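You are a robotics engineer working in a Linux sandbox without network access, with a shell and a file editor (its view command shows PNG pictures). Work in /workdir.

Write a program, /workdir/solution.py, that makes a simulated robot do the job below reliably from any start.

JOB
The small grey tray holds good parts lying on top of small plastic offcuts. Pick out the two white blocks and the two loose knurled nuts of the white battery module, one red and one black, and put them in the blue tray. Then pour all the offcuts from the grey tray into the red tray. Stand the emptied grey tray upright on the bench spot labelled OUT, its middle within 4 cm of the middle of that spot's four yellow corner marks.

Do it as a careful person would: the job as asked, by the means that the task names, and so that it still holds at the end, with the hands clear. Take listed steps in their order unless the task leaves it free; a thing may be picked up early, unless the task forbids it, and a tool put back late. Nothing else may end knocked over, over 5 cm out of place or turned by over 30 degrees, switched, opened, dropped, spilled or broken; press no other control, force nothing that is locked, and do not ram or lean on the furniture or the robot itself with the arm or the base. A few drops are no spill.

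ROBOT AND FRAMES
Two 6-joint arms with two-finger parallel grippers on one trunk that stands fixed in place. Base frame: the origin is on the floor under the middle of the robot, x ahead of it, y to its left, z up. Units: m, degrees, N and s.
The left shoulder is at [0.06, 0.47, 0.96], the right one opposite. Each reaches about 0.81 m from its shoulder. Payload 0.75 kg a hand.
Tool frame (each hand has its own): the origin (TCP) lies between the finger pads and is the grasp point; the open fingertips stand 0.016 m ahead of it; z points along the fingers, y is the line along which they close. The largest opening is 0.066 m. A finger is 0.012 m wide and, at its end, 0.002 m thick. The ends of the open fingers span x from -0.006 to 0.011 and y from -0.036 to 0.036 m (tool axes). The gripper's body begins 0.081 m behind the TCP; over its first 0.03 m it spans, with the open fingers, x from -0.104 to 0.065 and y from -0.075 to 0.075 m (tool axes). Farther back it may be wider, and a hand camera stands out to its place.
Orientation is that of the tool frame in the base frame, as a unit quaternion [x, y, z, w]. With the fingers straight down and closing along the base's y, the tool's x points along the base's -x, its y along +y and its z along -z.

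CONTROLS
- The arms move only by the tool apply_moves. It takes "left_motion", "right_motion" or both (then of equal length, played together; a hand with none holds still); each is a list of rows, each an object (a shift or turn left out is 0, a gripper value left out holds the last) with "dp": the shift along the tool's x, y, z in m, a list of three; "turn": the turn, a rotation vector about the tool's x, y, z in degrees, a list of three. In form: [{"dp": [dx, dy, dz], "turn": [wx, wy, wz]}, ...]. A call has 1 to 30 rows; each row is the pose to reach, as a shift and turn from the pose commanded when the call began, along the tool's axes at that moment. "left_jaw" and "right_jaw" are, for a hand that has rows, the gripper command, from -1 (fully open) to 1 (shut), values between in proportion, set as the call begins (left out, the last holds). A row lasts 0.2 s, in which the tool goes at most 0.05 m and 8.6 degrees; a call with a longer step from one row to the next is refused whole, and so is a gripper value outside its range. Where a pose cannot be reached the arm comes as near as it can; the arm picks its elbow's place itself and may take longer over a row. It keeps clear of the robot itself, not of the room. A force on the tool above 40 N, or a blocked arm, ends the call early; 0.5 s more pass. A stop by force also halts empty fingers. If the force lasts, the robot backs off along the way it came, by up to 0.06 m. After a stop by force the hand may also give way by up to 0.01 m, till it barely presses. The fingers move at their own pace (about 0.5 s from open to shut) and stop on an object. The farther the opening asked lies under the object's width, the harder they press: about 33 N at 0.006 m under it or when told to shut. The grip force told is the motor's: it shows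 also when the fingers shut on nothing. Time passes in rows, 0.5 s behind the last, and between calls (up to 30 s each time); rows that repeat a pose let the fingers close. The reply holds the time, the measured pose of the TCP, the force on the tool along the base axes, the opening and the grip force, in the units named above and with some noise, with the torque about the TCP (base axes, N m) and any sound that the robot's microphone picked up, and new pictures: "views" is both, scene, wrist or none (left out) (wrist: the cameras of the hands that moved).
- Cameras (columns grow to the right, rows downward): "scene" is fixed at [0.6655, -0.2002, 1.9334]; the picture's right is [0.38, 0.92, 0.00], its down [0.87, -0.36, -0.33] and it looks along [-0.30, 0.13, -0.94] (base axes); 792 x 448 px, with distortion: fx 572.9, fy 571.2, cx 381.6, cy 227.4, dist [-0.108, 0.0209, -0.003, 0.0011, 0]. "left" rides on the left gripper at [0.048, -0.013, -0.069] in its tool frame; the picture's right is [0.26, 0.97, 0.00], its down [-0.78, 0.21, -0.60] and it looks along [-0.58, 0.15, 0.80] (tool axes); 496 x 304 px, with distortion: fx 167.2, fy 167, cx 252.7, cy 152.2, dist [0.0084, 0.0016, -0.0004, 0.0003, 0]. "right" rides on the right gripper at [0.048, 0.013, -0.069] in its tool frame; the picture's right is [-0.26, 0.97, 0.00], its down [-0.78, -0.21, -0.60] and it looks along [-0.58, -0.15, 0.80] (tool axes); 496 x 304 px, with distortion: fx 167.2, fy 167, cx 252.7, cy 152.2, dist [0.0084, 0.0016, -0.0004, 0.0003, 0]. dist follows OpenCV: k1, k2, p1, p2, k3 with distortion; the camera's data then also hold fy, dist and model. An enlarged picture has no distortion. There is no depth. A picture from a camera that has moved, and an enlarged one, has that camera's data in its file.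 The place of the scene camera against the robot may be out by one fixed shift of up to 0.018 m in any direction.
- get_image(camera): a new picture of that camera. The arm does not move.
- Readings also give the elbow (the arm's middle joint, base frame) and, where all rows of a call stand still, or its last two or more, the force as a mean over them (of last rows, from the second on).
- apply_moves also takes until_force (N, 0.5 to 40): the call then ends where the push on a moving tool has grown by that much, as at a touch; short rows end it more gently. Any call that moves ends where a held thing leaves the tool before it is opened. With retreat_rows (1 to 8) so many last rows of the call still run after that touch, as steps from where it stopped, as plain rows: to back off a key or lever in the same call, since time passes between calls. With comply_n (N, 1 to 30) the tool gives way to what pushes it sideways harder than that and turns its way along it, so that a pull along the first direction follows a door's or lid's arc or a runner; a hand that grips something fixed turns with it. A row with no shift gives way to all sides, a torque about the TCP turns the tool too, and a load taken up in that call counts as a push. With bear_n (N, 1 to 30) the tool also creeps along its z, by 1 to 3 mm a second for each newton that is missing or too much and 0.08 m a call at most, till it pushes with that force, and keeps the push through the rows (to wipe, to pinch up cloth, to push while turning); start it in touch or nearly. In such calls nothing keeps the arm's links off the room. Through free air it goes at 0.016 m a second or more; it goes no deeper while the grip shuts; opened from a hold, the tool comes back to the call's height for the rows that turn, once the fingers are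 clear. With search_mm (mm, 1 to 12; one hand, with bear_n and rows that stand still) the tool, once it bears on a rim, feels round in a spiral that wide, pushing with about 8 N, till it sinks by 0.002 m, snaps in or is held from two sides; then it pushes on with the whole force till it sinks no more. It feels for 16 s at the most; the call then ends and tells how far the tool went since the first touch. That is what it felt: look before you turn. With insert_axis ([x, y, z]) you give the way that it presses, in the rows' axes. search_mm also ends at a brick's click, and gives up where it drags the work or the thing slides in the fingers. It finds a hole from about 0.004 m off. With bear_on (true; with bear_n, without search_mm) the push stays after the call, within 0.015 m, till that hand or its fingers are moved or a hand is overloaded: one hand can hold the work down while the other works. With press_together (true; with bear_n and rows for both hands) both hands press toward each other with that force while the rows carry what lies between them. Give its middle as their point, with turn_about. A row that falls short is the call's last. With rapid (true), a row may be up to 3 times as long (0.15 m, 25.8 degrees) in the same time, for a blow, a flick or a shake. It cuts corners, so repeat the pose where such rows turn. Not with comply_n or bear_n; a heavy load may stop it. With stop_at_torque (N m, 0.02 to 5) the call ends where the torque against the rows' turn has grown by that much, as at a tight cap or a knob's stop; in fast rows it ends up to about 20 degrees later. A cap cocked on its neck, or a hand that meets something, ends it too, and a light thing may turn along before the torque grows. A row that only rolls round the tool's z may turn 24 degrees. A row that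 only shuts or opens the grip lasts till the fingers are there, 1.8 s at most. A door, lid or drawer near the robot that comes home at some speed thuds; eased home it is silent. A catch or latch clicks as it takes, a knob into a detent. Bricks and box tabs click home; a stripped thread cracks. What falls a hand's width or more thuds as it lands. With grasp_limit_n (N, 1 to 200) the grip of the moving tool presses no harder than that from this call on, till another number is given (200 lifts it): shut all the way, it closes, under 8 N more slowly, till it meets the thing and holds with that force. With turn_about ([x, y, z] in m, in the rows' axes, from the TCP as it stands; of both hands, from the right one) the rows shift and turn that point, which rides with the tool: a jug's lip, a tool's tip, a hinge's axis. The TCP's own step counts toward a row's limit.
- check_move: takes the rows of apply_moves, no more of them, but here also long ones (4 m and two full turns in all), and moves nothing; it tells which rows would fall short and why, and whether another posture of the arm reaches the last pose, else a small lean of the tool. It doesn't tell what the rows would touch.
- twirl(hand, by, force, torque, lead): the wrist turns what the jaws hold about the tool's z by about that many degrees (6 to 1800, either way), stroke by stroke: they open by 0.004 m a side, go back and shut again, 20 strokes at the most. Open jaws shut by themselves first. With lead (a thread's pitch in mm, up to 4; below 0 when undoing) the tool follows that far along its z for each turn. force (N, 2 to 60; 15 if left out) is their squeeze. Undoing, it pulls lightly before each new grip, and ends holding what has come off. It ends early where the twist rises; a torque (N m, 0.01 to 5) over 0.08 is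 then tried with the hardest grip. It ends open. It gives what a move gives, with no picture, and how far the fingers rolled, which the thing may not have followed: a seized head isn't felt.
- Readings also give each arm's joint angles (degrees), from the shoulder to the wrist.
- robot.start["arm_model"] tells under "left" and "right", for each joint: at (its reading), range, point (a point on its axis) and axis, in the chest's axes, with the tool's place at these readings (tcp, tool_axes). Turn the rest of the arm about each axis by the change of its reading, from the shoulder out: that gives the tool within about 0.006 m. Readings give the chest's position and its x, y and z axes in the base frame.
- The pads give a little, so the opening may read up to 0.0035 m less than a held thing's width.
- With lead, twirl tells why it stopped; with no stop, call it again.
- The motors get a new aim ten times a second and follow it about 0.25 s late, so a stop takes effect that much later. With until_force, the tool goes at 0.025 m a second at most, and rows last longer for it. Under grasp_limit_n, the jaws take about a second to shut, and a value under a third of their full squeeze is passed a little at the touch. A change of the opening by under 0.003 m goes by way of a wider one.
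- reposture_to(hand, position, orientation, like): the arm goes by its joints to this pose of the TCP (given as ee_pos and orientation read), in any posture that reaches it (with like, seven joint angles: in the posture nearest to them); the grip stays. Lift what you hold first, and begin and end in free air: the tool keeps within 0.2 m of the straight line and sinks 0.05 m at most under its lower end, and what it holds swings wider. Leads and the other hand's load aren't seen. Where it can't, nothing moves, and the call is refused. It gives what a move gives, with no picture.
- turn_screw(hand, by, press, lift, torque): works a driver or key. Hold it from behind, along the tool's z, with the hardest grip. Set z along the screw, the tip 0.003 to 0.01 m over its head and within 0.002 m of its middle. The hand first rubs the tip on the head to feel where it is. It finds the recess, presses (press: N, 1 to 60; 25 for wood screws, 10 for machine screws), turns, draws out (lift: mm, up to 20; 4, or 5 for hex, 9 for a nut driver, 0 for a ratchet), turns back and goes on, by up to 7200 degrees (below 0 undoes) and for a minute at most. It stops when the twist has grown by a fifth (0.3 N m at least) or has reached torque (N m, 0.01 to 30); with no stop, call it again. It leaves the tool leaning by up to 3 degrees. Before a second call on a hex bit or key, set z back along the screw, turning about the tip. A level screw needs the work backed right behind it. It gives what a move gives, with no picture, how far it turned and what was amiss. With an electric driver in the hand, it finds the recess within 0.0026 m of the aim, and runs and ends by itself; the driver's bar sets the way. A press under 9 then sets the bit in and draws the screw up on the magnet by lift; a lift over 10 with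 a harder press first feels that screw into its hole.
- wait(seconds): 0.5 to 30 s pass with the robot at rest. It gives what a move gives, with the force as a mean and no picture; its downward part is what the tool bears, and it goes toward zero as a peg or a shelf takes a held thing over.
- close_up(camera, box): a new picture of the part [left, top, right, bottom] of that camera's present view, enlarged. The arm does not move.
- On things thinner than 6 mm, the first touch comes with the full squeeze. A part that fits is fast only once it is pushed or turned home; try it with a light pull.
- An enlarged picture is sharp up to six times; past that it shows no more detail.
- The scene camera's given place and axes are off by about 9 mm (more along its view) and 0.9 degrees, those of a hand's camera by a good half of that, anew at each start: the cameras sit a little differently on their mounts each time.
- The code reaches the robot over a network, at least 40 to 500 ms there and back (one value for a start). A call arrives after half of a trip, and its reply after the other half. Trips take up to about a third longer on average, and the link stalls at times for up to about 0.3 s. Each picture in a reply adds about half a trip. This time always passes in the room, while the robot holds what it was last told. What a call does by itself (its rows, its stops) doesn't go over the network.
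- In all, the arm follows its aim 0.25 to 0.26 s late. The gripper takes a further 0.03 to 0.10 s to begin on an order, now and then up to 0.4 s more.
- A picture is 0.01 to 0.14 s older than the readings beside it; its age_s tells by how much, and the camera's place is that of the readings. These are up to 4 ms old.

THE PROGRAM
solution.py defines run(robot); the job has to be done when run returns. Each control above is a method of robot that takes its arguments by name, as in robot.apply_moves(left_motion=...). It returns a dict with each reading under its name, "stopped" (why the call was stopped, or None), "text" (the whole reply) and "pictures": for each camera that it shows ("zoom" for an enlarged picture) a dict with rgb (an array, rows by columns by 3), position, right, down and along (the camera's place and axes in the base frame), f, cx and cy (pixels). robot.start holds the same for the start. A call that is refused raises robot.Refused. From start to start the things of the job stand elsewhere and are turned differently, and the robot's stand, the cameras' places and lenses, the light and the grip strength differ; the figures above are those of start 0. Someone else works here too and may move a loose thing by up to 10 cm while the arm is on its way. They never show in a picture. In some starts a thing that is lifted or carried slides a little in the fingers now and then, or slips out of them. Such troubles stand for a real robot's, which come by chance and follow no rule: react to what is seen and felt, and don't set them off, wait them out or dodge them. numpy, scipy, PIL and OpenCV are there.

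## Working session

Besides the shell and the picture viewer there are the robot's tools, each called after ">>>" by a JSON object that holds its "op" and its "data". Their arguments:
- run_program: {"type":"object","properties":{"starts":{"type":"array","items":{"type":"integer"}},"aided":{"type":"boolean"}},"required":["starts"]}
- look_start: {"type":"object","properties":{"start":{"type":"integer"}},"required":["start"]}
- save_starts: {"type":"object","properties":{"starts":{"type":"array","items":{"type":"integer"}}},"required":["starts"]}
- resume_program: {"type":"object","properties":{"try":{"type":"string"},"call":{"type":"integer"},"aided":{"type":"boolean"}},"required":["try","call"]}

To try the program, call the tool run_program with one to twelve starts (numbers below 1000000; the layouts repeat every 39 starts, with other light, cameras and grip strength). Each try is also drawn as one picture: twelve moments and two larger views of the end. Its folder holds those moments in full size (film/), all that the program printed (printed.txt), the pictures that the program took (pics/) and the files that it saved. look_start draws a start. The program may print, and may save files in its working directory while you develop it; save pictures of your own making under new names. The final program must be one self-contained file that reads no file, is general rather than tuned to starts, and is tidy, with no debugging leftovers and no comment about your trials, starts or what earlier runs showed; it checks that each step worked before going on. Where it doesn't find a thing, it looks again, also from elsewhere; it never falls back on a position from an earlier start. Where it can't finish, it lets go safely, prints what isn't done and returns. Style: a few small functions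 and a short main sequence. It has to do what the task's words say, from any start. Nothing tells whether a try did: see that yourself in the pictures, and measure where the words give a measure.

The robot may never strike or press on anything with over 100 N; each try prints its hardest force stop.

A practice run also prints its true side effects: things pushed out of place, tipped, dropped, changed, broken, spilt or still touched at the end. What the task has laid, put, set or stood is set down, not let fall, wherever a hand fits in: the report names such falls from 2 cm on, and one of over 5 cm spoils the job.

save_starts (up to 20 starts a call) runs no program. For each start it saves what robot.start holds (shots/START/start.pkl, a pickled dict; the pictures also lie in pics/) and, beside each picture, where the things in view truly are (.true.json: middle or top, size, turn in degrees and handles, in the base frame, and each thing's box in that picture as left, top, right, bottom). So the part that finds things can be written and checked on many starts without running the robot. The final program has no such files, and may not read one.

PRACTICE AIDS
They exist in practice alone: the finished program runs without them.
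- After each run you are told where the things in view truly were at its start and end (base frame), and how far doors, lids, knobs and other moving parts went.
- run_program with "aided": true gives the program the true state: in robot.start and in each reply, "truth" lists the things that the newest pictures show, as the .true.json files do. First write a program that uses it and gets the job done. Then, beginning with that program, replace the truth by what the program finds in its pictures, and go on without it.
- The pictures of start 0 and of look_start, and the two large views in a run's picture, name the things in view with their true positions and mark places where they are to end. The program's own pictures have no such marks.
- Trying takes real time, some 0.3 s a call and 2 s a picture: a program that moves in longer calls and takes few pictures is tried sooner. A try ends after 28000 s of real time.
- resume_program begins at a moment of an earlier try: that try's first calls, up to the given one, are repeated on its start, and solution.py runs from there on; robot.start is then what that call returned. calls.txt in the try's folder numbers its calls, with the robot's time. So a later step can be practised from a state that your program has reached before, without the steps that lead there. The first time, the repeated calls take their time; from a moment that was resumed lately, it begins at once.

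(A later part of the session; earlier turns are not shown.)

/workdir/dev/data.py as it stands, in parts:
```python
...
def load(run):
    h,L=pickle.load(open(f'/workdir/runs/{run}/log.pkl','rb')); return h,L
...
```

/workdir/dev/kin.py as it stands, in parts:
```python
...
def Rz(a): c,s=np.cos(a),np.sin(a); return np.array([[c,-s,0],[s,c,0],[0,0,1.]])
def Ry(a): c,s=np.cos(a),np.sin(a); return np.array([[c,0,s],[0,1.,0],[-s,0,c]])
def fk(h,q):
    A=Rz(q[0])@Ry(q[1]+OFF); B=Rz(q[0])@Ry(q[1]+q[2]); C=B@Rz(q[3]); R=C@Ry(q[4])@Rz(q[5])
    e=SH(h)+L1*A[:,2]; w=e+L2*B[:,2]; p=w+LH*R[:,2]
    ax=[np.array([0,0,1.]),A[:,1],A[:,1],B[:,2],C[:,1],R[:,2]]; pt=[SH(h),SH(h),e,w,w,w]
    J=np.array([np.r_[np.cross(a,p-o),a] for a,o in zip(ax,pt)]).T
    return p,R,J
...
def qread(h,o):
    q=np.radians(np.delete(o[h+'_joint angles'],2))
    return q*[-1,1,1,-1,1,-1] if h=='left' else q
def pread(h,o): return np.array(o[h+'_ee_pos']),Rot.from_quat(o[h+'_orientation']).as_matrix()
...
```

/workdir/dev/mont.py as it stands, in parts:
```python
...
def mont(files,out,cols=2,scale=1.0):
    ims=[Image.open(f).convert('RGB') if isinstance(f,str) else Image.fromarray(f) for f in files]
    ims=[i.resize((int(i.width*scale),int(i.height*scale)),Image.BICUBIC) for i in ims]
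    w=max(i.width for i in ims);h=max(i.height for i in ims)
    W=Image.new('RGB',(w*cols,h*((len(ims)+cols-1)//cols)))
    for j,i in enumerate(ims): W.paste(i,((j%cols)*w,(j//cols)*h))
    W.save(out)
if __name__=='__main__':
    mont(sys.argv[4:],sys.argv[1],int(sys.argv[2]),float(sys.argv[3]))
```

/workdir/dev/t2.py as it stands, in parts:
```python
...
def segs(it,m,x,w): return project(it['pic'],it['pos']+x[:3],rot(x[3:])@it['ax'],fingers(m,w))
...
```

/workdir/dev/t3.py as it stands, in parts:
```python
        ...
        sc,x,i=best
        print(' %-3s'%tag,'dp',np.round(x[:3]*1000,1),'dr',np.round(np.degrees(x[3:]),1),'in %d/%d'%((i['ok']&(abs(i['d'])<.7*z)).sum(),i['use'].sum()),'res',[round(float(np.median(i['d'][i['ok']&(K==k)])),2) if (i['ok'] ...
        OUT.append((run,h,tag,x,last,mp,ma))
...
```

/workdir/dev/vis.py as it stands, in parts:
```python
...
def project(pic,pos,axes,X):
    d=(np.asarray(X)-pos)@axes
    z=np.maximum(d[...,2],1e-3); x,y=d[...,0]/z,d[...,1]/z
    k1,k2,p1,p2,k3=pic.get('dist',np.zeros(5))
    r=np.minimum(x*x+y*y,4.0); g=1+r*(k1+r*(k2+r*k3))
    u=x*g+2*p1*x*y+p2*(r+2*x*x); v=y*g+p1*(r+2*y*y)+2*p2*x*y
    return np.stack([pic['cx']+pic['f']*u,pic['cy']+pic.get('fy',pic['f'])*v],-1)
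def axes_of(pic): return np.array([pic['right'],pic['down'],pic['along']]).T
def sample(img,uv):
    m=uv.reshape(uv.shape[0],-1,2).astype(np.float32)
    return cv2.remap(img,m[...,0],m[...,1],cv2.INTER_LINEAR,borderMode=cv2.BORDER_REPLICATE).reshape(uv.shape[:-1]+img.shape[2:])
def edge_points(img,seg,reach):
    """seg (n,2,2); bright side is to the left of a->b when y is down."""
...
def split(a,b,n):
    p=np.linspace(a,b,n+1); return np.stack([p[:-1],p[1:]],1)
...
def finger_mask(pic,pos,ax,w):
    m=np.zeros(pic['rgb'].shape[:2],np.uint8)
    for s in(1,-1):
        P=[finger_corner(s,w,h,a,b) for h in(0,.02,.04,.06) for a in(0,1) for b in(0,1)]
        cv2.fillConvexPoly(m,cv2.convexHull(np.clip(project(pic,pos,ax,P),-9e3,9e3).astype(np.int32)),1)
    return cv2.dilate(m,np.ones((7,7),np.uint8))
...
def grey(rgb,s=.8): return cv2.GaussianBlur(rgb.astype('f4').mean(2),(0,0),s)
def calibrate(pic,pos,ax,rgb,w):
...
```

View /workdir/dev/a.png

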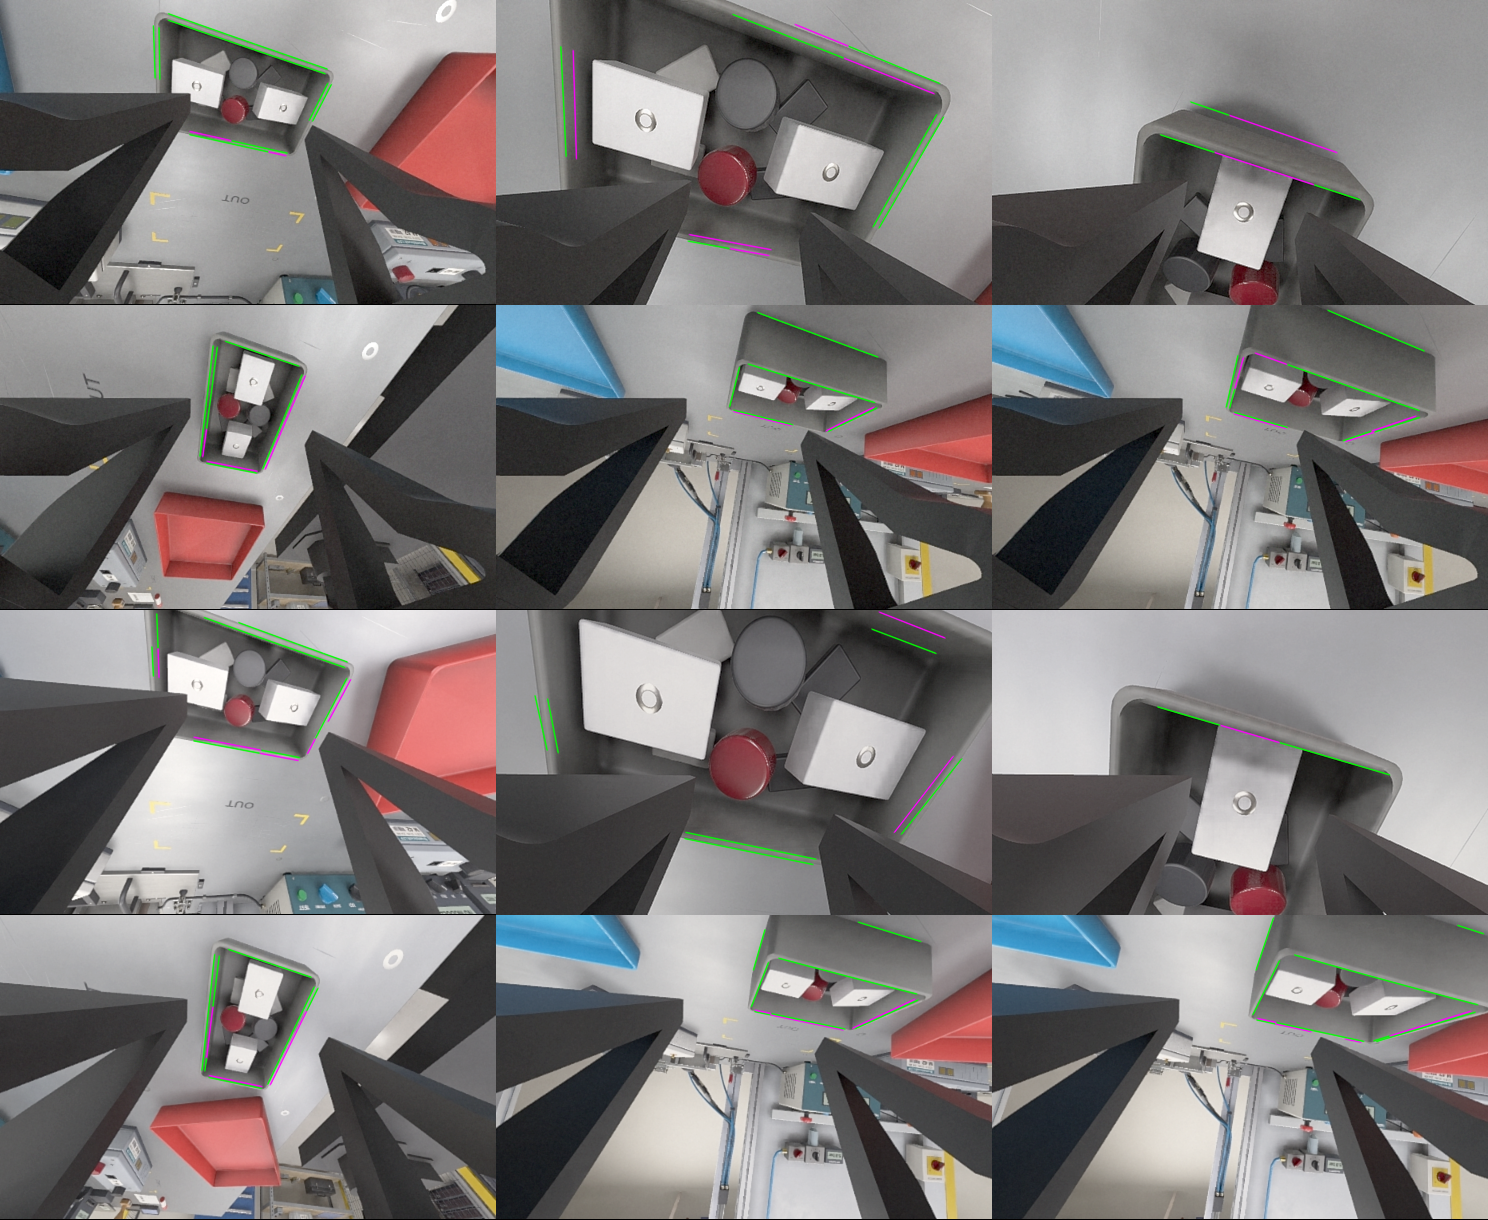

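```bash
cd /workdir; python3 - <<'EOF'
import sys; sys.path.insert(0,'/workdir/dev')
from kin import *; from data import *; from vis import *; from mont import mont
ims=[]
for run in RUNS:
    h,L=load(run); s=L[0][2]
    S=np.array([t for t in s['truth'] if t['name']=='scrap tray'][0]['centre']); S[2]=.92
    pic=L[1][2]['pictures']['zoom']
    g=grey(pic['rgb'],3); 
    yy,xx=np.meshgrid(np.arange(-.11,.11,.0005),np.arange(-.09,.09,.0005))
    X=S+np.stack([xx,yy,0*xx],-1)
    im=sample(pic['rgb'],project(pic,pic['position'],axes_of(pic),X))
    d=cv2.GaussianBlur((im.mean(2)<np.median(im)*.6).astype('f4'),(0,0),30); r,c=np.unravel_index(d.argmax(),d.shape)
    C=X[r,c]
    yy,xx=np.meshgrid(np.arange(-.078,.078,.0002),np.arange(-.052,.052,.0002))
    im=sample(pic['rgb'],project(pic,pic['position'],axes_of(pic),C+np.stack([xx,yy,0*xx],-1)))
    ims.append((255*(im/255)**.8).astype('u1')); print(run,np.round(C-S,3),np.round(pic['position']-S,2))
mont(ims,'dev/a.png',2,1)
EOF
```

```text
005_start1 [0.01  0.014 0.   ] [ 0.19 -0.02  1.07]
005_start15 [ 0.02  -0.001  0.   ] [ 0.17 -0.05  1.11]
005_start18 [ 0.017 -0.012  0.   ] [-0.25 -0.2   1.09]
005_start3 [ 0.049 -0.017  0.   ] [ 0.16 -0.3   1.01]
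```

View /workdir/dev/a.png

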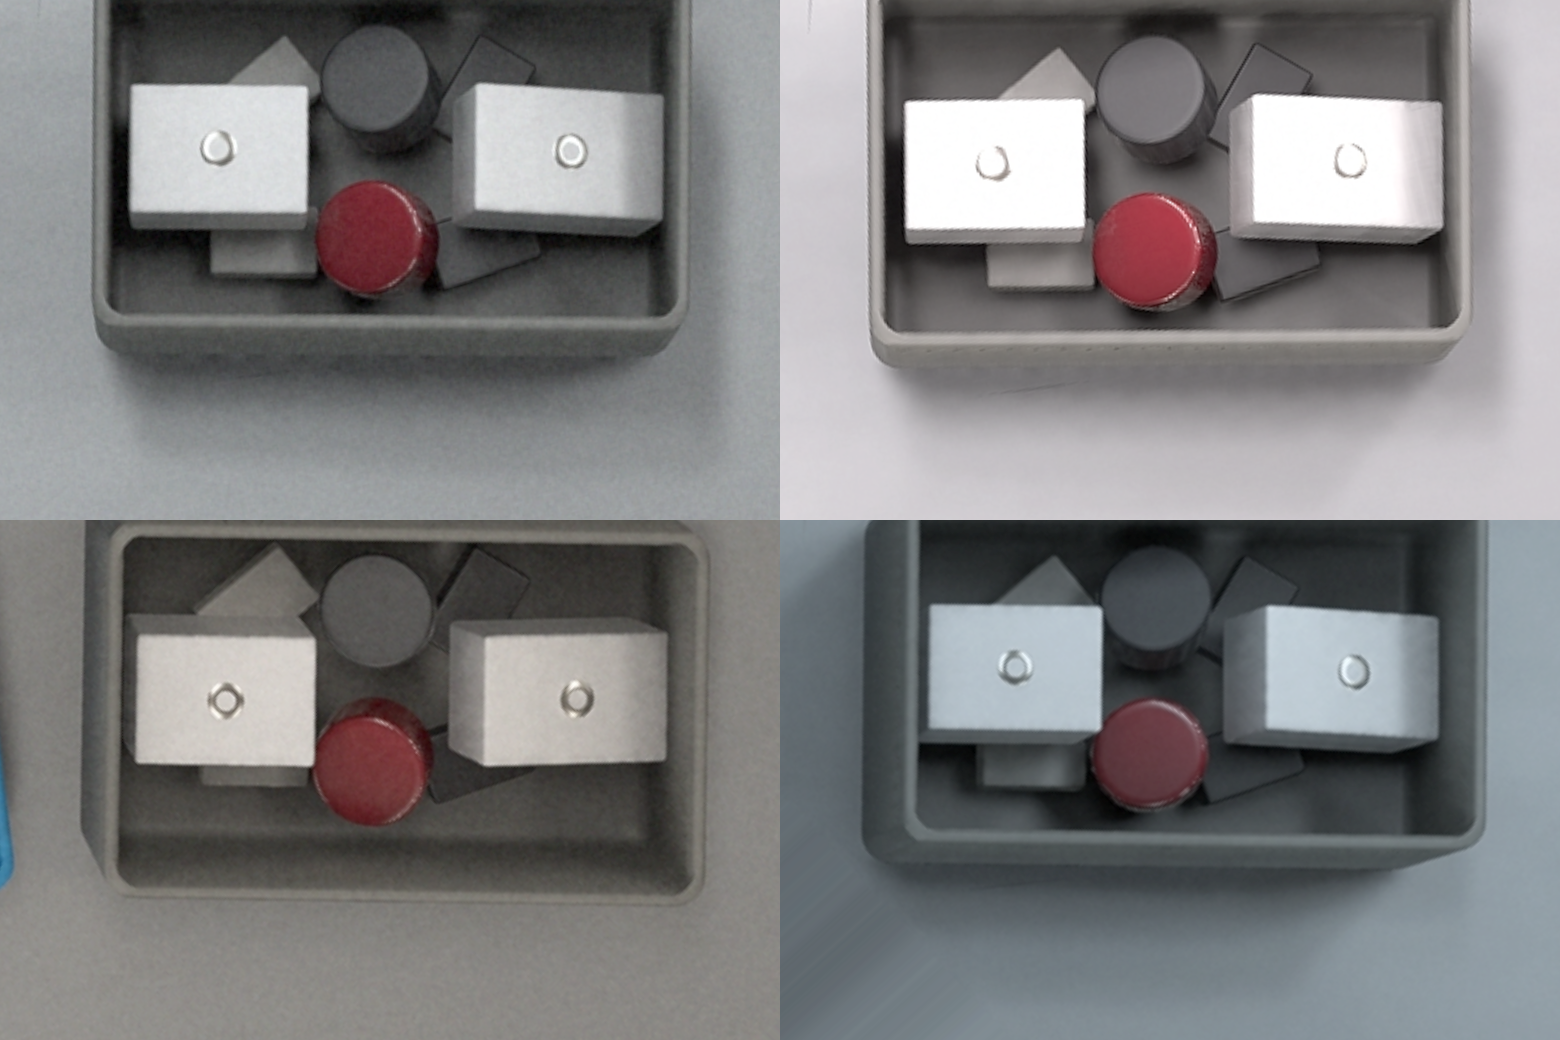

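```bash
cd /workdir; cat > dev/t4.py <<'EOF'
import sys; sys.path.insert(0,'/workdir/dev')
from kin import *; from data import *; from vis import *; from mont import mont
def box_edges(size,R,c,eye,step,r=.0015,corner=.008):
    """silhouette edges of a box (centre c), rounded by r"""
    e=(eye-c)@R; half=np.array(size)/2; segs=[];use=[]
    for ax in range(3):
        u,v=(ax+1)%3,(ax+2)%3
        for su in(1,-1):
            for sv in(1,-1):
                fu=su*e[u]-half[u]; fv=sv*e[v]-half[v]
                a=np.zeros(3);a[u]=su*(half[u]-r);a[v]=sv*(half[v]-r)
                d=e-a; d[ax]=0; n=np.cross(np.eye(3)[ax],d); n/=np.linalg.norm(n); s=np.sign(n[u]*su+n[v]*sv); n*=s
                l=half[ax]-corner; k=max(1,int(round(2*l/step)))
                t=np.eye(3)[ax]*l*-s
                segs.append(split(a+r*n-t,a+r*n+t,k)); use+=[fu*fv<0 and l>.003 and (ax<2 or corner<.005)]*k
    return np.concatenate(segs)@R.T+c,np.array(use)
def fit_multi(imgs,model,x0,sigma,reaches,mask,prior):
    x=x0.copy(); H,W=mask.shape
    for reach in reaches:
        M=model(x); obs=[]
        for img,(seg,use) in zip(imgs,M):
            use=use&((seg>2)&(seg<[W-3,H-3])).all((1,2))&~sample(mask,seg).any(1)
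            q,n,s=edge_points(img,seg,reach); obs.append((q,n,s,use))
        q,n,s,use=[np.concatenate(z) for z in zip(*obs)]; ok=use&(s>.03); wt=np.minimum(s/.1,1)*ok; c=max(.4,reach/5)
        for it in range(4):
            f=lambda x:((np.concatenate([m[0] for m in model(x)]).mean(1)-q)*n).sum(1)
            r=f(x); J=np.array([(f(x+np.eye(len(x))[k]*sigma[k]*1e-3)-r)*1e3 for k in range(len(x))]).T
            w=wt**2/(1+(r/c)**2)/.25
            x=x-sigma*np.linalg.solve(J.T@(w[:,None]*J)+np.eye(len(x)),J.T@(w*r)+(x-prior)/sigma)
    return x,f(x),ok,use,np.sqrt(np.diag(np.linalg.inv(J.T@(w[:,None]*J)+np.eye(len(x)))))*sigma
ims=[];OUT=[]
for run in RUNS:
    h,L=load(run); s=L[0][2]; p,R=pread(h,s); c=s['pictures'][h]
    T=s['truth']+L[-1][2]['truth']+L[-3][2]['truth']
    get=lambda n:[t for t in T if t['name']==n and 'centre' in t]
    mx=np.max([o['pictures'][h]['rgb'] for t,_,o in L if t in('a','start')],0)
    mp,ma,qual=calibrate(c,R.T@(c['position']-p),R.T@axes_of(c),mx,s[h+'_width'])
    B=sorted(get('spacer block')[:2],key=lambda t:t['tilt'])
    objs=[(get('scrap tray')[0],0),(get('reject tray')[0],1),(get('busbar tray')[0],2),(B[0],3),(B[1],3)]
    x=np.zeros(6); print(run)
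    for tag,cmd,o in L:
        if h+'_ee_pos' in o: last=o
        if tag in('scene','repo','m') or tag[-1]=='z': continue
        pic=o['pictures'].get(h,o['pictures'].get('zoom')); p,R=pread(h,last); w=last[h+'_width']
        def model(x):
            Rr=rot(x[3:])@R; pos=p+x[:3]+Rr@mp; out=[]
            for t,k in objs:
                Ro=Rz(np.radians(t['yaw']))@Ry(np.radians(t['tilt']))
                E,u=box_edges(t['size'],Ro,np.array(t['centre']),pos,.012 if k==3 else .02,*((.0005,.002) if k==3 else(.0015,.009)))
                u=u&(((E-pos)@(Rr@ma)[:,2])>.03).all(1)
                S=project(pic,pos,Rr@ma,E); out.append((S if k==0 else S[:,::-1],u))
            return out
        f=cv2.GaussianBlur(pic['rgb'].astype('f4'),(0,0),.8); g=f.mean(2)
        ch=[g,np.maximum(f[...,0]-f[...,1]+60,0),np.maximum(f[...,2]-f[...,0]+60,0),g,g]; mask=finger_mask(pic,mp,ma,w)
        best=None
        for x0 in(x,np.zeros(6)):
            r=fit_multi(ch,model,x0,np.array([.01]*3+[.06]*3),(14,9,5,3,2,1.5),mask,np.zeros(6)); sc=(r[2]&(abs(r[1])<.8)).sum()
            if best is None or sc>best[0]: best=(sc,*r)
        sc,x,d,ok,use,sd=best; q=qread(h,last); J=fk(h,q)[2]
        print(' %-3s'%tag[:3],'dp',np.round(x[:3]*1000,1),'dr',np.round(np.degrees(x[3:]),1),'in %d/%d'%(sc,use.sum()),'sd %.2f'%np.degrees(sd[3:].max()),'dq',np.round(np.degrees(np.linalg.solve(J,x)),1))
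        OUT.append((run,h,tag,x,last,mp,ma,sd))
        if run in RUNS[:2] and tag in('start','b','g'):
            im=(255*(pic['rgb']/255)**.7).astype('u1'); sg=np.concatenate([m[0] for m in model(x)])
            for a,uu,k,dd in zip(sg,use,ok,d):
                if uu: cv2.line(im,tuple((a[0]*16).astype(int)),tuple((a[1]*16).astype(int)),(0,255,0) if k and abs(dd)<.8 else (255,0,255),1,cv2.LINE_AA,4)
            ims.append(im)
mont(ims,'dev/a.png',3,1)
pickle.dump(OUT,open('dev/t4.pkl','wb'))
EOF
time python3 dev/t4.py
```

```text
005_start1
 sta dp [-8.3 -0.1 -4.2] dr [1.7 0.1 1.6] in 44/58 sd 0.52 dq [-1.5 -0.6  1.6  1.1  0.3 -2.7]
 a   dp [1.1 6.9 0.2] dr [0.9 2.2 1.2] in 34/51 sd 0.50 dq [ 1.   1.4 -2.5 -1.   3.3 -0.5]
 b   dp [-2.   7.9  6.1] dr [-1.2  2.2  1.2] in 22/38 sd 0.46 dq [ 1.4 -1.4  1.3 -2.4  0.7  0.1]
 c   dp [2.6 7.1 1.3] dr [-0.4  4.5  1.1] in 24/41 sd 0.55 dq [ 2.1  1.9 -3.6 -3.4  4.6  1. ]
 d   dp [2.6 6.5 4.1] dr [1.3 2.9 1.6] in 53/72 sd 0.18 dq [ 1.2  1.9 -3.8 -1.1  4.9 -0.4]
 e   dp [ 0.6 16.1  8.4] dr [1.6 2.5 1.1] in 36/58 sd 0.17 dq [ 1.6 -0.4 -0.9 -0.6  4.2  0.6]
 f   dp [5.5 8.2 2.1] dr [-0.4  5.3  0.7] in 24/45 sd 0.97 dq [ 2.6  2.8 -5.3 -4.1  5.8  1.7]
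 g   dp [1.1 6.1 2.8] dr [0.8 1.9 1.5] in 66/82 sd 0.43 dq [ 0.9  1.4 -3.  -0.9  3.5 -0.8]
 h   dp [0.8 5.1 2.8] dr [0.8 1.4 1.6] in 55/71 sd 0.36 dq [ 0.6  0.7 -1.7 -0.6  2.6 -1. ]
 i   dp [2.4 7.7 2. ] dr [-0.5  3.3  0.6] in 26/39 sd 0.66 dq [ 1.8  0.9 -1.9 -2.6  3.   1.2]
 j   dp [5.  7.1 1.1] dr [0.1 0.8 3.7] in 42/65 sd 0.19 dq [ 0.8  0.7 -1.7 -1.2  2.9 -0.8]
 k   dp [5.4 7.2 1.7] dr [0.  0.8 3.6] in 35/54 sd 0.17 dq [ 0.7  0.6 -1.7 -1.3  2.8 -0.6]
 l   dp [ 2.4  6.7 -2.1] dr [0.5 2.8 1.2] in 24/24 sd 0.33 dq [ 1.   0.3 -0.9 -1.9  2.6 -0.1]
 n   dp [1.2 5.6 1.3] dr [1.1 2.1 1.1] in 28/46 sd 0.53 dq [ 0.8  1.3 -2.6 -0.7  3.4 -0.3]
005_start15
 sta dp [-3.5 -0.3 -2.8] dr [ 3.5 -2.4  1.8] in 41/43 sd 0.40 dq [-3.3 -0.6  1.2  4.6 -0.5 -3.4]
 a   dp [ 7.4 -0.7 -1.3] dr [3.7 1.2 1.4] in 37/54 sd 0.69 dq [ -0.4   7.8 -13.8   2.2   9.3  -1.2]
 b   dp [-1.   2.9  4. ] dr [ 0.6 -1.2 -0.8] in 24/40 sd 0.50 dq [-0.3 -1.3  1.5  1.3 -0.8  0.6]
 c   dp [ 3.8  0.7 -1.5] dr [ 2.8  0.7 -0.6] in 29/34 sd 0.70 dq [-0.4  3.1 -5.1  1.8  4.3  0.2]
 d   dp [3.7 1.5 2.3] dr [ 4.8 -1.  -0.1] in 47/64 sd 0.38 dq [-1.4  2.2 -4.1  4.4  3.8 -1.4]
 e   dp [ 2.5  0.4 -0.1] dr [ 4.5 -1.6 -0.4] in 29/38 sd 0.71 dq [-1.6  1.4 -2.4  4.6  2.2 -1.9]
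 f   dp [ 7.4  5.2 -0.1] dr [ 0.9  2.6 -0.1] in 28/43 sd 0.69 dq [ 1.3  3.5 -6.1 -0.9  5.2  1.3]
 g   dp [ 3.2 -1.4  2.5] dr [ 2.7 -1.5  1.4] in 61/82 sd 0.24 dq [-1.   2.6 -5.4  3.   3.3 -1.9]
 h   dp [ 1.5 -0.9 -0.9] dr [ 3.2 -2.3  0.6] in 56/68 sd 0.17 dq [-1.4  1.  -1.6  3.9  0.9 -1.9]
 i   dp [-0.1  2.9  3.8] dr [ 0.8 -0.8 -0.7] in 24/40 sd 0.55 dq [-0.2 -0.6  0.4  1.1  0.1  0.6]
 j   dp [-1.3 -5.9  6.1] dr [ 0.9 -3.8 -1.7] in 39/55 sd 0.30 dq [-1.5 -0.1  0.8  4.9 -0.4 -2.4]
 k   dp [-1.  -7.8  7. ] dr [ 1.1 -3.  -2. ] in 28/42 sd 0.39 dq [-1.3  0.1 -0.1  3.7 -0.1 -1. ]
 l   dp [-1.  -2.3 -5.5] dr [ 2.9 -1.  -0.3] in 17/17 sd 1.30 dq [-1.1  1.3 -1.9  3.8  1.8 -1.9]
 n   dp [ 7.1  3.8 -0.3] dr [1.4 2.3 0. ] in 27/43 sd 0.68 dq [ 0.9  3.8 -6.6 -0.3  5.5  0.9]
005_start18
 sta dp [-0.8  3.8 -2.1] dr [ 1.9  0.2 -1.3] in 70/83 sd 0.43 dq [-0.3  0.2  0.1  1.2  1.2  1.5]
 a   dp [-1.2  6.2  1.3] dr [ 1.2 -0.4 -1.7] in 52/73 sd 0.34 dq [-0.1 -0.9  1.2  1.1  0.3  1.8]
 b   dp [-1.7  7.1  2.7] dr [ 0.8 -1.3 -2. ] in 42/57 sd 0.51 dq [-0.3 -1.7  2.2  1.5 -0.7  1.6]
 c   dp [-3.6  5.1  4.4] dr [ 0.5 -1.6 -2. ] in 33/55 sd 0.42 dq [-0.6 -2.   2.5  1.6 -1.2  1.2]
 d   dp [1.5 5.9 3.1] dr [ 1.7 -0.2 -1.9] in 52/70 sd 0.33 dq [ 0.   0.  -0.6  1.4  1.7  1.8]
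 e   dp [2.1 5.3 2.5] dr [ 1.7  0.5 -1.8] in 41/53 sd 0.37 dq [ 0.3  0.5 -1.2  0.8  2.3  1.9]
 f   dp [-6.2  6.1  6.1] dr [ 0.6 -2.8 -2.1] in 38/59 sd 0.68 dq [-1.2 -3.1  3.9  2.6 -2.1  0.9]
 g   dp [2.4 4.6 1.6] dr [ 1.4  1.  -1.8] in 73/89 sd 0.16 dq [ 0.5  1.  -2.   0.   2.7  2.4]
 h   dp [2.2 4.4 1.6] dr [ 1.5  1.1 -2. ] in 67/76 sd 0.15 dq [ 0.5  1.  -2.   0.1  2.9  2.4]
 i   dp [-15.7   4.9   7.8] dr [ 0.9 -6.9 -3.1] in 28/51 sd 0.77 dq [-3.5 -6.3  8.8  5.9 -6.2 -0.7]
 j   dp [1.4 4.4 1.1] dr [ 2.5 -2.1 -0.4] in 48/63 sd 0.44 dq [-0.5  0.2  0.5  2.4  1.4  0.2]
 k   dp [3.  3.8 2.6] dr [ 2.4 -1.4 -0.2] in 35/50 sd 0.50 dq [-0.1  0.3 -0.3  1.5  1.8  1.1]
 l   dp [ 2.4  4.5 -2.1] dr [ 1.9 -0.4 -1.7] in 18/18 sd 1.41 dq [ 0.4  0.3 -0.6 -0.1  1.8  2.6]
 n   dp [-2.2  7.2  2.5] dr [ 1.  -1.3 -1.9] in 41/60 sd 0.55 dq [-0.3 -1.7  2.2  1.7 -0.7  1.5]
005_start3
 sta dp [-6.5  7.2 -2.7] dr [ 0.8 -0.8 -1.9] in 36/47 sd 0.62 dq [ 1.7 -0.8  1.5 -0.  -1.9  3.6]
 a   dp [ 0.5  4.2 -1.8] dr [ 1.1  0.2 -1.9] in 39/64 sd 0.32 dq [-0.1  0.3 -0.1  1.  -0.8  2.1]
 b   dp [-5.2  0.2  6.2] dr [ 3.1 -0.5 -0.4] in 21/43 sd 0.51 dq [-0.3 -3.6  5.   1.8 -4.   0.2]
 c   dp [-3.6  1.   4.7] dr [ 2.8 -0.2 -1.1] in 22/43 sd 0.40 dq [-0.3 -2.6  3.7  1.8 -3.2  0.8]
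 d   dp [-0.3  2.2  0.5] dr [ 1.4 -0.1 -2. ] in 54/74 sd 0.45 dq [-0.2 -1.1  1.9  0.9 -1.9  2. ]
 e   dp [-0.3  2.  -0.2] dr [ 1.3 -0.  -2. ] in 39/57 sd 0.39 dq [-0.2 -0.7  1.3  1.  -1.6  1.8]
 f   dp [-4.6  0.5  5.7] dr [ 3.  -0.4 -0.3] in 23/42 sd 0.53 dq [-0.3 -3.1  4.4  1.8 -3.6 -0. ]
 g   dp [0.3 2.  1.6] dr [ 1.   0.5 -2.2] in 62/77 sd 0.39 dq [-0.3  0.1 -0.5  1.2  0.1  1.8]
 h   dp [-1.5  1.8  2.3] dr [ 0.5 -0.2 -2.8] in 34/47 sd 0.48 dq [ 0.1 -0.4  0.3  0.4 -0.4  2.8]
 i   dp [ 0.6  2.2 -1.1] dr [ 1.5  0.6 -1.9] in 43/50 sd 0.36 dq [-0.4 -0.1  0.4  1.4 -0.9  1.5]
 j   dp [-5.4 -0.4 -2.5] dr [ 2.9  0.  -0.1] in 38/54 sd 0.38 dq [ 0.2 -1.4  2.2 -0.3 -2.4  2.9]
 k   dp [-4.7 -0.4 -2.3] dr [2.9 0.2 0.1] in 33/45 sd 0.47 dq [-0.1 -1.3  2.2 -0.4 -2.7  2.7]
 l   dp [ 0.3 -2.5 -1.3] dr [ 3.7 -0.7 -0.3] in 19/27 sd 0.56 dq [-1.5 -1.4  2.4  1.8 -4.5 -0.3]
 n   dp [-3.5  0.1  5.3] dr [ 2.9 -0.3 -1. ] in 22/46 sd 0.50 dq [-0.4 -2.9  3.9  1.9 -3.3  0.6]
real	0m55.622s
user	0m55.504s
sys	0m0.268s
```

View /workdir/dev/a.png

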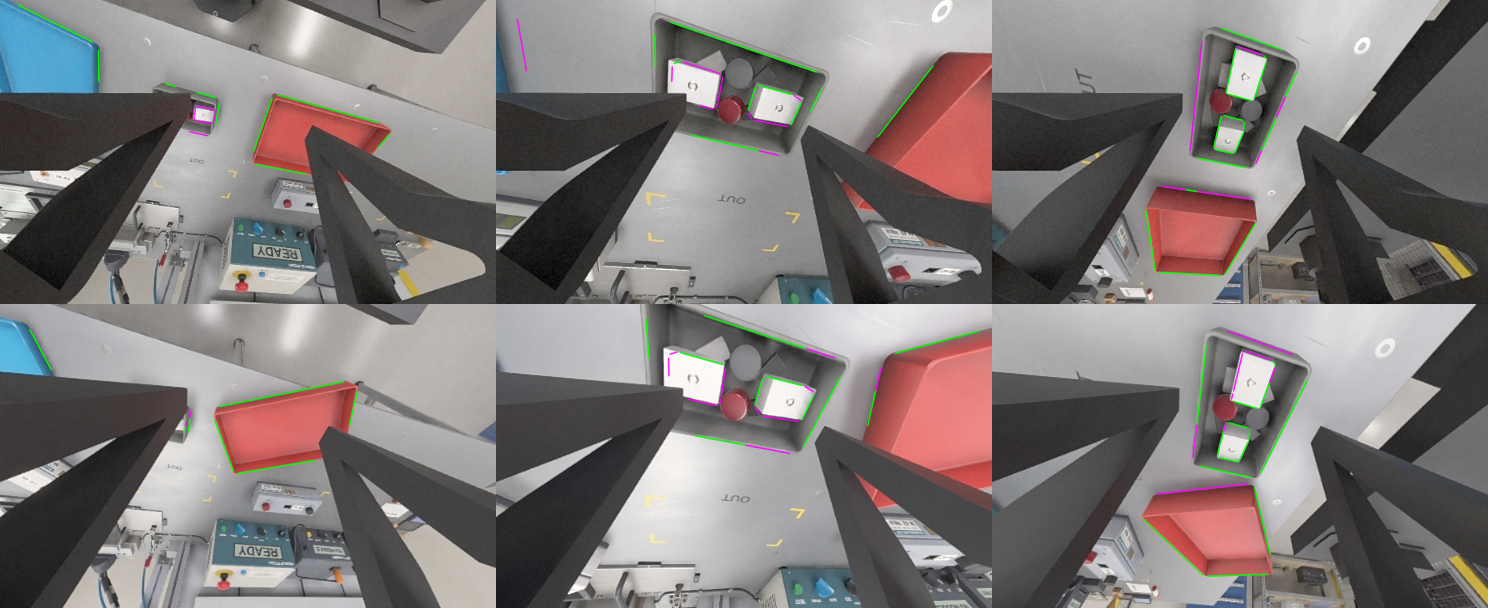

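```bash
cd /workdir; python3 - <<'EOF'
import sys; sys.path.insert(0,'/workdir/dev')
from kin import *; from data import *; from vis import *; from mont import mont
ims=[]
for run in RUNS:
    h,L=load(run)
    for tag,c,o in L:
        if tag in('scene','bz'):
            rgb=o['pictures']['zoom']['rgb']
            if tag=='scene': rgb=rgb[70:375,150:646]
            f=np.log(cv2.GaussianBlur(rgb.astype('f4'),(0,0),1.2)+8)
            ch=f[...,0]*.3+f[...,1]*.7-f[...,2]; ch-=np.median(ch)
            ims.append(np.dstack([np.clip(110+ch*900,0,255).astype('u1')]*3))
            if tag=='bz': ims.append(rgb)
mont(ims,'dev/a.png',3,1)
EOF
```

```text
(no output)
```

View /workdir/dev/a.png

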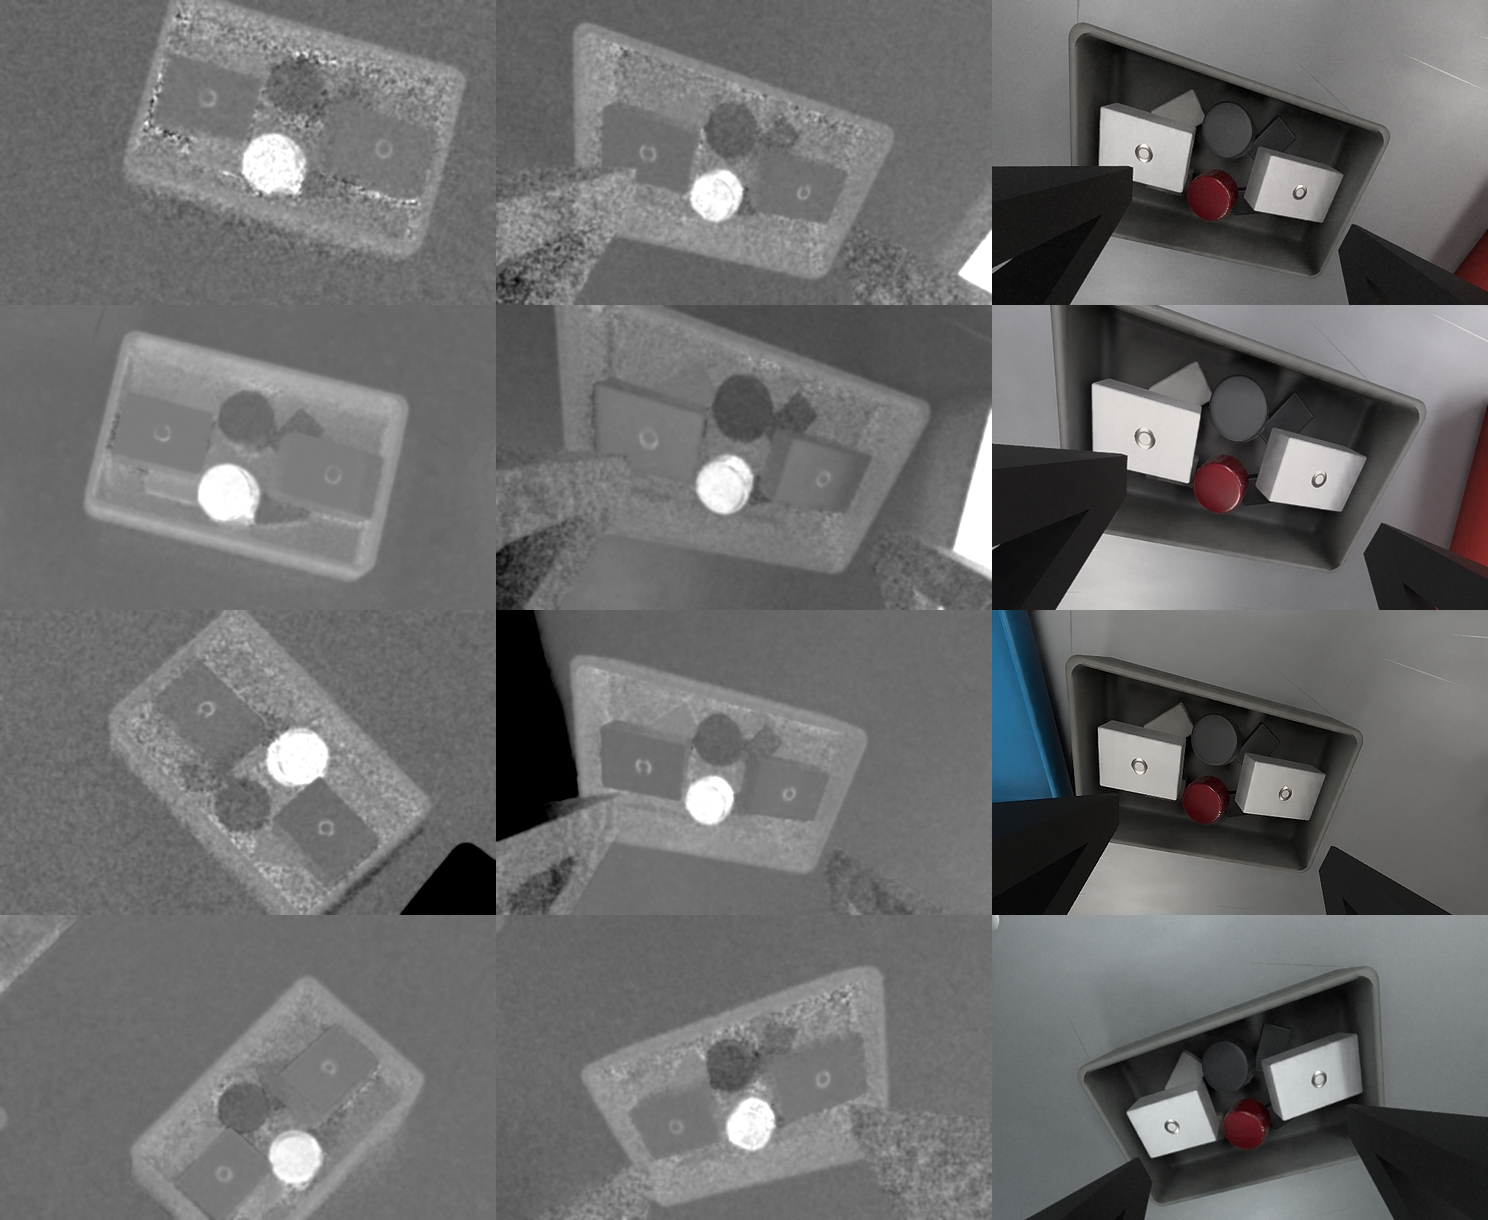

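```bash
cd /workdir; cat > dev/t5.py <<'EOF'
import sys; sys.path.insert(0,'/workdir/dev')
from kin import *; from data import *; from vis import *; from mont import mont
def rounded(L,W,rc,rings):
    a=np.linspace(0,np.pi/2,4); P=[]
    for inset,z in rings:
        for k,(sx,sy) in enumerate(((1,1),(-1,1),(-1,-1),(1,-1))):
            P+=[[sx*(L/2-rc)+(rc-inset)*np.cos(t+k*np.pi/2),sy*(W/2-rc)+(rc-inset)*np.sin(t+k*np.pi/2),z] for t in a]
    return np.array(P)
def outline(P,pos,ax,n):
    d=(P-pos)@ax; uv=(d[:,:2]/d[:,2:]).astype('f4'); k=cv2.convexHull(uv,returnPoints=False)[:,0]; k=np.r_[k,k[0]]
    s=np.r_[0,np.cumsum(np.linalg.norm(np.diff(uv[k],axis=0),axis=1))]; t=np.linspace(0,s[-1],n+1)
    w=np.c_[P[k],np.ones(len(k))]/d[k,2:]
    Q=np.array([np.interp(t,s,c) for c in w.T]).T; Q=Q[:,:3]/Q[:,3:]
    return np.stack([Q[:-1],Q[1:]],1)
def edge_pts(img,seg,reach,z):
    t=seg[:,1]-seg[:,0]; n=np.c_[t[:,1],-t[:,0]]/(np.linalg.norm(t,axis=1)[:,None]+1e-9)
    k=max(1,int(round(reach/2)))+1
    off=np.arange(-np.ceil(reach*1.5)-k/2,np.ceil(reach*1.5)+k/2+.1,0.5)
    pts=seg[:,0,None,None]+np.linspace(.1,.9,5)[:,None,None]*t[:,None,None]+off[:,None]*n[:,None,None]
    prof=sample(img,pts).mean(1)
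    g=prof[:,:-2*k]-prof[:,2*k:]; off=off[k:-k]
    k=np.argmax((g*np.exp(-.5*(off/reach)**2))[:,1:-1],1)+1; i=np.arange(len(k))
    a,b,c=g[i,k-1],g[i,k],g[i,k+1]
    sub=np.clip(.5*(a-c)/np.minimum(a-2*b+c,-1e-6),-1,1)*.5
    return seg.mean(1)+(off[k]+sub)[:,None]*n,n,b
def hue(rgb):
    f=np.log(cv2.GaussianBlur(rgb.astype('f4'),(0,0),.8)+8); return f[...,0]*.3+f[...,1]*.7-f[...,2]
def fit(pic,img,cam,P,x,sigma,reaches,mask,prior,least,n=80):
    H,W=mask.shape
    for reach in reaches:
        Q=outline(P,*cam(x),n); seg=project(pic,*cam(x),Q)
        use=((seg>3)&(seg<[W-4,H-4])).all((1,2))&~sample(mask,seg).any(1)
        q,nn,s=edge_pts(img,seg,reach,1); ok=use&(s>least); wt=np.minimum(s/least/2,1)*ok; c=max(.5,reach/4)
        f=lambda x:((project(pic,*cam(x),Q).mean(1)-q)*nn).sum(1)
        for it in range(4):
            r=f(x); J=np.array([(f(x+np.eye(len(x))[k]*sigma[k]*1e-3)-r)*1e3 for k in range(len(x))]).T
            w=wt**2/(1+(r/c)**2)/c**2
            x=x-sigma*np.linalg.solve(J.T@(w[:,None]*J)+np.eye(len(x)),J.T@(w*r)+(x-prior)/sigma)
    return x,f(x),ok,use,np.sqrt(np.diag(np.linalg.inv(J.T@(w[:,None]*J)+np.eye(len(x)))))*sigma,project(pic,*cam(x),Q),s
GREY=rounded(.12,.075,.007,[(.0015,.04),(.0004,.0396),(0,.0385),(0,.0015),(.0004,.0004),(.0015,0)])
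if __name__=='__main__':
  ims=[];OUT=[]
  for run in RUNS:
    h,L=load(run); s=L[0][2]; p,R=pread(h,s); c=s['pictures'][h]
    S=np.array([t for t in s['truth'] if t['name']=='scrap tray'][0]['centre']); S[2]=.88
    mx=np.max([o['pictures'][h]['rgb'] for t,_,o in L if t in('a','start')],0)
    mp,ma,qual=calibrate(c,R.T@(c['position']-p),R.T@axes_of(c),mx,s[h+'_width'])
    P=GREY@Rz(np.pi/2).T+S; x=np.zeros(6); print(run)
    for tag,cmd,o in L:
        if h+'_ee_pos' in o: last=o
        if tag in('scene','repo','m','l','start','ez','hz','e','h'): continue
        pic=o['pictures'].get(h,o['pictures'].get('zoom')); p,R=pread(h,last); w=last[h+'_width']
        def cam(x): Rr=rot(x[3:])@R; return p+x[:3]+Rr@mp,Rr@ma
        img=hue(pic['rgb']); mask=finger_mask(pic,mp,ma,w); best=None
        for x0 in(x,np.zeros(6)):
            r=fit(pic,img,cam,P,x0,np.array([.01]*3+[.06]*3),(14,9,5,3,2,2),mask,np.zeros(6),.008); sc=(r[2]&(abs(r[1])<.8)).sum()
            if best is None or sc>best[0]: best=(sc,*r)
        sc,x,d,ok,use,sd,sg,st=best
        print(' %-3s'%tag[:3],'dp',np.round(x[:3]*1000,1),'dr',np.round(np.degrees(x[3:]),1),'in %d/%d'%(sc,use.sum()),'sd %.2f'%np.degrees(sd[3:].max()),'%.3f'%np.median(st[use]))
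        if run in RUNS[:2] and tag in('bz','g','k'):
            im=(255*(pic['rgb']/255)**.7).astype('u1')
            for a,uu,k,dd in zip(sg,use,ok,d):
                if uu: cv2.line(im,tuple((a[0]*16).astype(int)),tuple((a[1]*16).astype(int)),(0,255,0) if k and abs(dd)<.8 else (255,0,255),1,cv2.LINE_AA,4)
            ims.append(im)
  mont(ims,'dev/a.png',3,1)
EOF
time python3 dev/t5.py
```

```text
005_start1
 a   dp [-0.1  9.   1.3] dr [-0.3  1.7  1.2] in 69/75 sd 0.89 0.021
 b   dp [-0.6  5.8  1.3] dr [0.5 0.7 1.5] in 58/65 sd 0.58 0.021
 bz  dp [0.4 6.2 1.2] dr [0.1 1.8 1.3] in 59/66 sd 0.28 0.025
 c   dp [0.7 5.7 1.1] dr [-0.1  2.2  1.3] in 39/42 sd 1.35 0.021
 cz  dp [0.6 5.3 0.9] dr [0.2 2.1 1.3] in 42/45 sd 0.51 0.025
 d   dp [-0.1  4.6  1.4] dr [0.5 1.5 1.5] in 57/80 sd 0.67 0.025
 f   dp [-2.   6.6  1.1] dr [-0.1  0.1  1.1] in 65/71 sd 0.66 0.022
 g   dp [-2.5 -0.2  1.9] dr [3.4 0.1 1.5] in 62/80 sd 0.73 0.021
 i   dp [-0.4  6.1  1.2] dr [-0.   0.9  1.1] in 56/64 sd 0.52 0.022
 j   dp [ 2.4  5.5 -3.3] dr [ 0.7 -1.9  3.6] in 56/76 sd 0.35 0.018
 k   dp [ 2.6  7.5 -0.3] dr [-0.2 -1.3  2.4] in 39/60 sd 0.40 0.017
 n   dp [-1.1  8.1  0.9] dr [-0.7  0.6  1.1] in 69/71 sd 0.72 0.021
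005_start15
 a   dp [ 0.5  1.5 -1. ] dr [ 2.4 -1.6  1.2] in 68/72 sd 1.01 0.019
 b   dp [ 1.2 -0.4 -1.4] dr [ 3.3 -1.8  0.4] in 53/58 sd 0.73 0.018
 bz  dp [ 1.5 -0.  -1.3] dr [ 3.1 -1.6  0.3] in 57/59 sd 0.26 0.022
 c   dp [ 1.2  1.8 -1. ] dr [ 1.6 -1.7  0.1] in 26/27 sd 1.27 0.016
 cz  dp [ 1.9 -0.4 -1.7] dr [ 3.3 -1.2  0.3] in 21/21 sd 0.81 0.020
 d   dp [ 1.2 -0.6 -0.9] dr [ 4.  -1.9  0.3] in 77/80 sd 0.57 0.020
 f   dp [ 1.3  1.6 -1.2] dr [ 2.5 -1.7  0.6] in 52/58 sd 0.98 0.019
 g   dp [-1.1 -3.6 -0.7] dr [ 4.  -3.   1.3] in 65/80 sd 0.76 0.021
 i   dp [ 1.7  1.4 -1. ] dr [ 2.4 -1.5  0.5] in 45/55 sd 0.85 0.018
 j   dp [  0.6 -12.    4.2] dr [ 2.1 -4.   0.2] in 37/65 sd 0.52 0.013
 k   dp [  1.2 -10.4   3.8] dr [ 1.8 -4.2  0.4] in 21/41 sd 1.24 0.010
 n   dp [ 1.9  1.5 -1.1] dr [ 2.4 -1.4  0.7] in 53/57 sd 0.81 0.019
005_start18
 a   dp [2.4 3.8 0.1] dr [ 1.7  0.4 -1.5] in 72/77 sd 0.80 0.023
 b   dp [4.6 2.2 0. ] dr [ 2.8  2.4 -1.7] in 49/68 sd 1.17 0.025
 bz  dp [3.7 5.1 0.2] dr [ 0.9  1.8 -1.9] in 65/72 sd 0.33 0.023
 c   dp [1.  3.3 0. ] dr [ 2.3  0.3 -1.7] in 41/48 sd 2.18 0.024
 cz  dp [ 1.   3.8 -0.4] dr [ 1.9  0.3 -1.7] in 44/49 sd 0.91 0.027
 d   dp [1.1 4.  0.4] dr [ 1.4  0.1 -1.2] in 69/80 sd 0.60 0.024
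 f   dp [ 1.7 -0.9 -7.2] dr [ 6.6  0.8 -1.7] in 45/70 sd 2.01 0.023
 g   dp [ 1.4 -6.1  0.6] dr [ 5.3  0.7 -2.3] in 57/80 sd 0.67 0.021
 i   dp [ 4.5  5.8 -0.1] dr [ 0.5  2.6 -1.7] in 51/67 sd 0.71 0.026
 j   dp [ 1.9 -0.6  4.5] dr [ 2.5 -0.6 -0. ] in 63/77 sd 0.31 0.020
 k   dp [2.2 0.9 4.3] dr [ 1.9 -0.5 -0.9] in 59/73 sd 0.28 0.017
 n   dp [ 1.8 -2.6 -7.1] dr [ 7.6  0.8 -1.7] in 43/70 sd 1.91 0.025
005_start3
 a   dp [3.3 3.8 0.7] dr [ 0.5  1.5 -1.8] in 71/78 sd 0.79 0.021
 b   dp [0.2 1.5 0.8] dr [ 1.4  0.9 -1.9] in 49/65 sd 0.58 0.020
 bz  dp [0.4 0.3 0.1] dr [ 2.3  1.1 -1.8] in 49/66 sd 0.30 0.020
 c   dp [-2.1  1.4  1. ] dr [ 1.8 -1.9 -1.9] in 47/55 sd 1.23 0.022
 cz  dp [-1.1  0.8  0.2] dr [ 2.1 -0.3 -2.1] in 52/56 sd 0.64 0.022
 d   dp [-0.9  1.9  1.6] dr [ 1.5  0.1 -2. ] in 67/80 sd 0.58 0.022
 f   dp [1.1 0.5 0.4] dr [ 2.1  1.4 -1.8] in 49/66 sd 0.58 0.021
 g   dp [-0.1 -1.7  0.6] dr [ 2.5  0.7 -2. ] in 63/80 sd 0.73 0.019
 i   dp [1.2 2.5 0.5] dr [ 0.9  1.3 -2.3] in 55/68 sd 0.69 0.021
 j   dp [-7.8  2.  -0.7] dr [ 1.6 -0.1 -1.8] in 42/57 sd 0.38 0.019
 k   dp [-7.6  0.8 -1.5] dr [ 1.9 -0.4 -1.7] in 36/44 sd 0.37 0.018
 n   dp [1.9 0.7 0.8] dr [ 2.   1.8 -1.9] in 50/66 sd 0.70 0.021
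real	0m2.756s
user	0m2.754s
sys	0m0.168s
```

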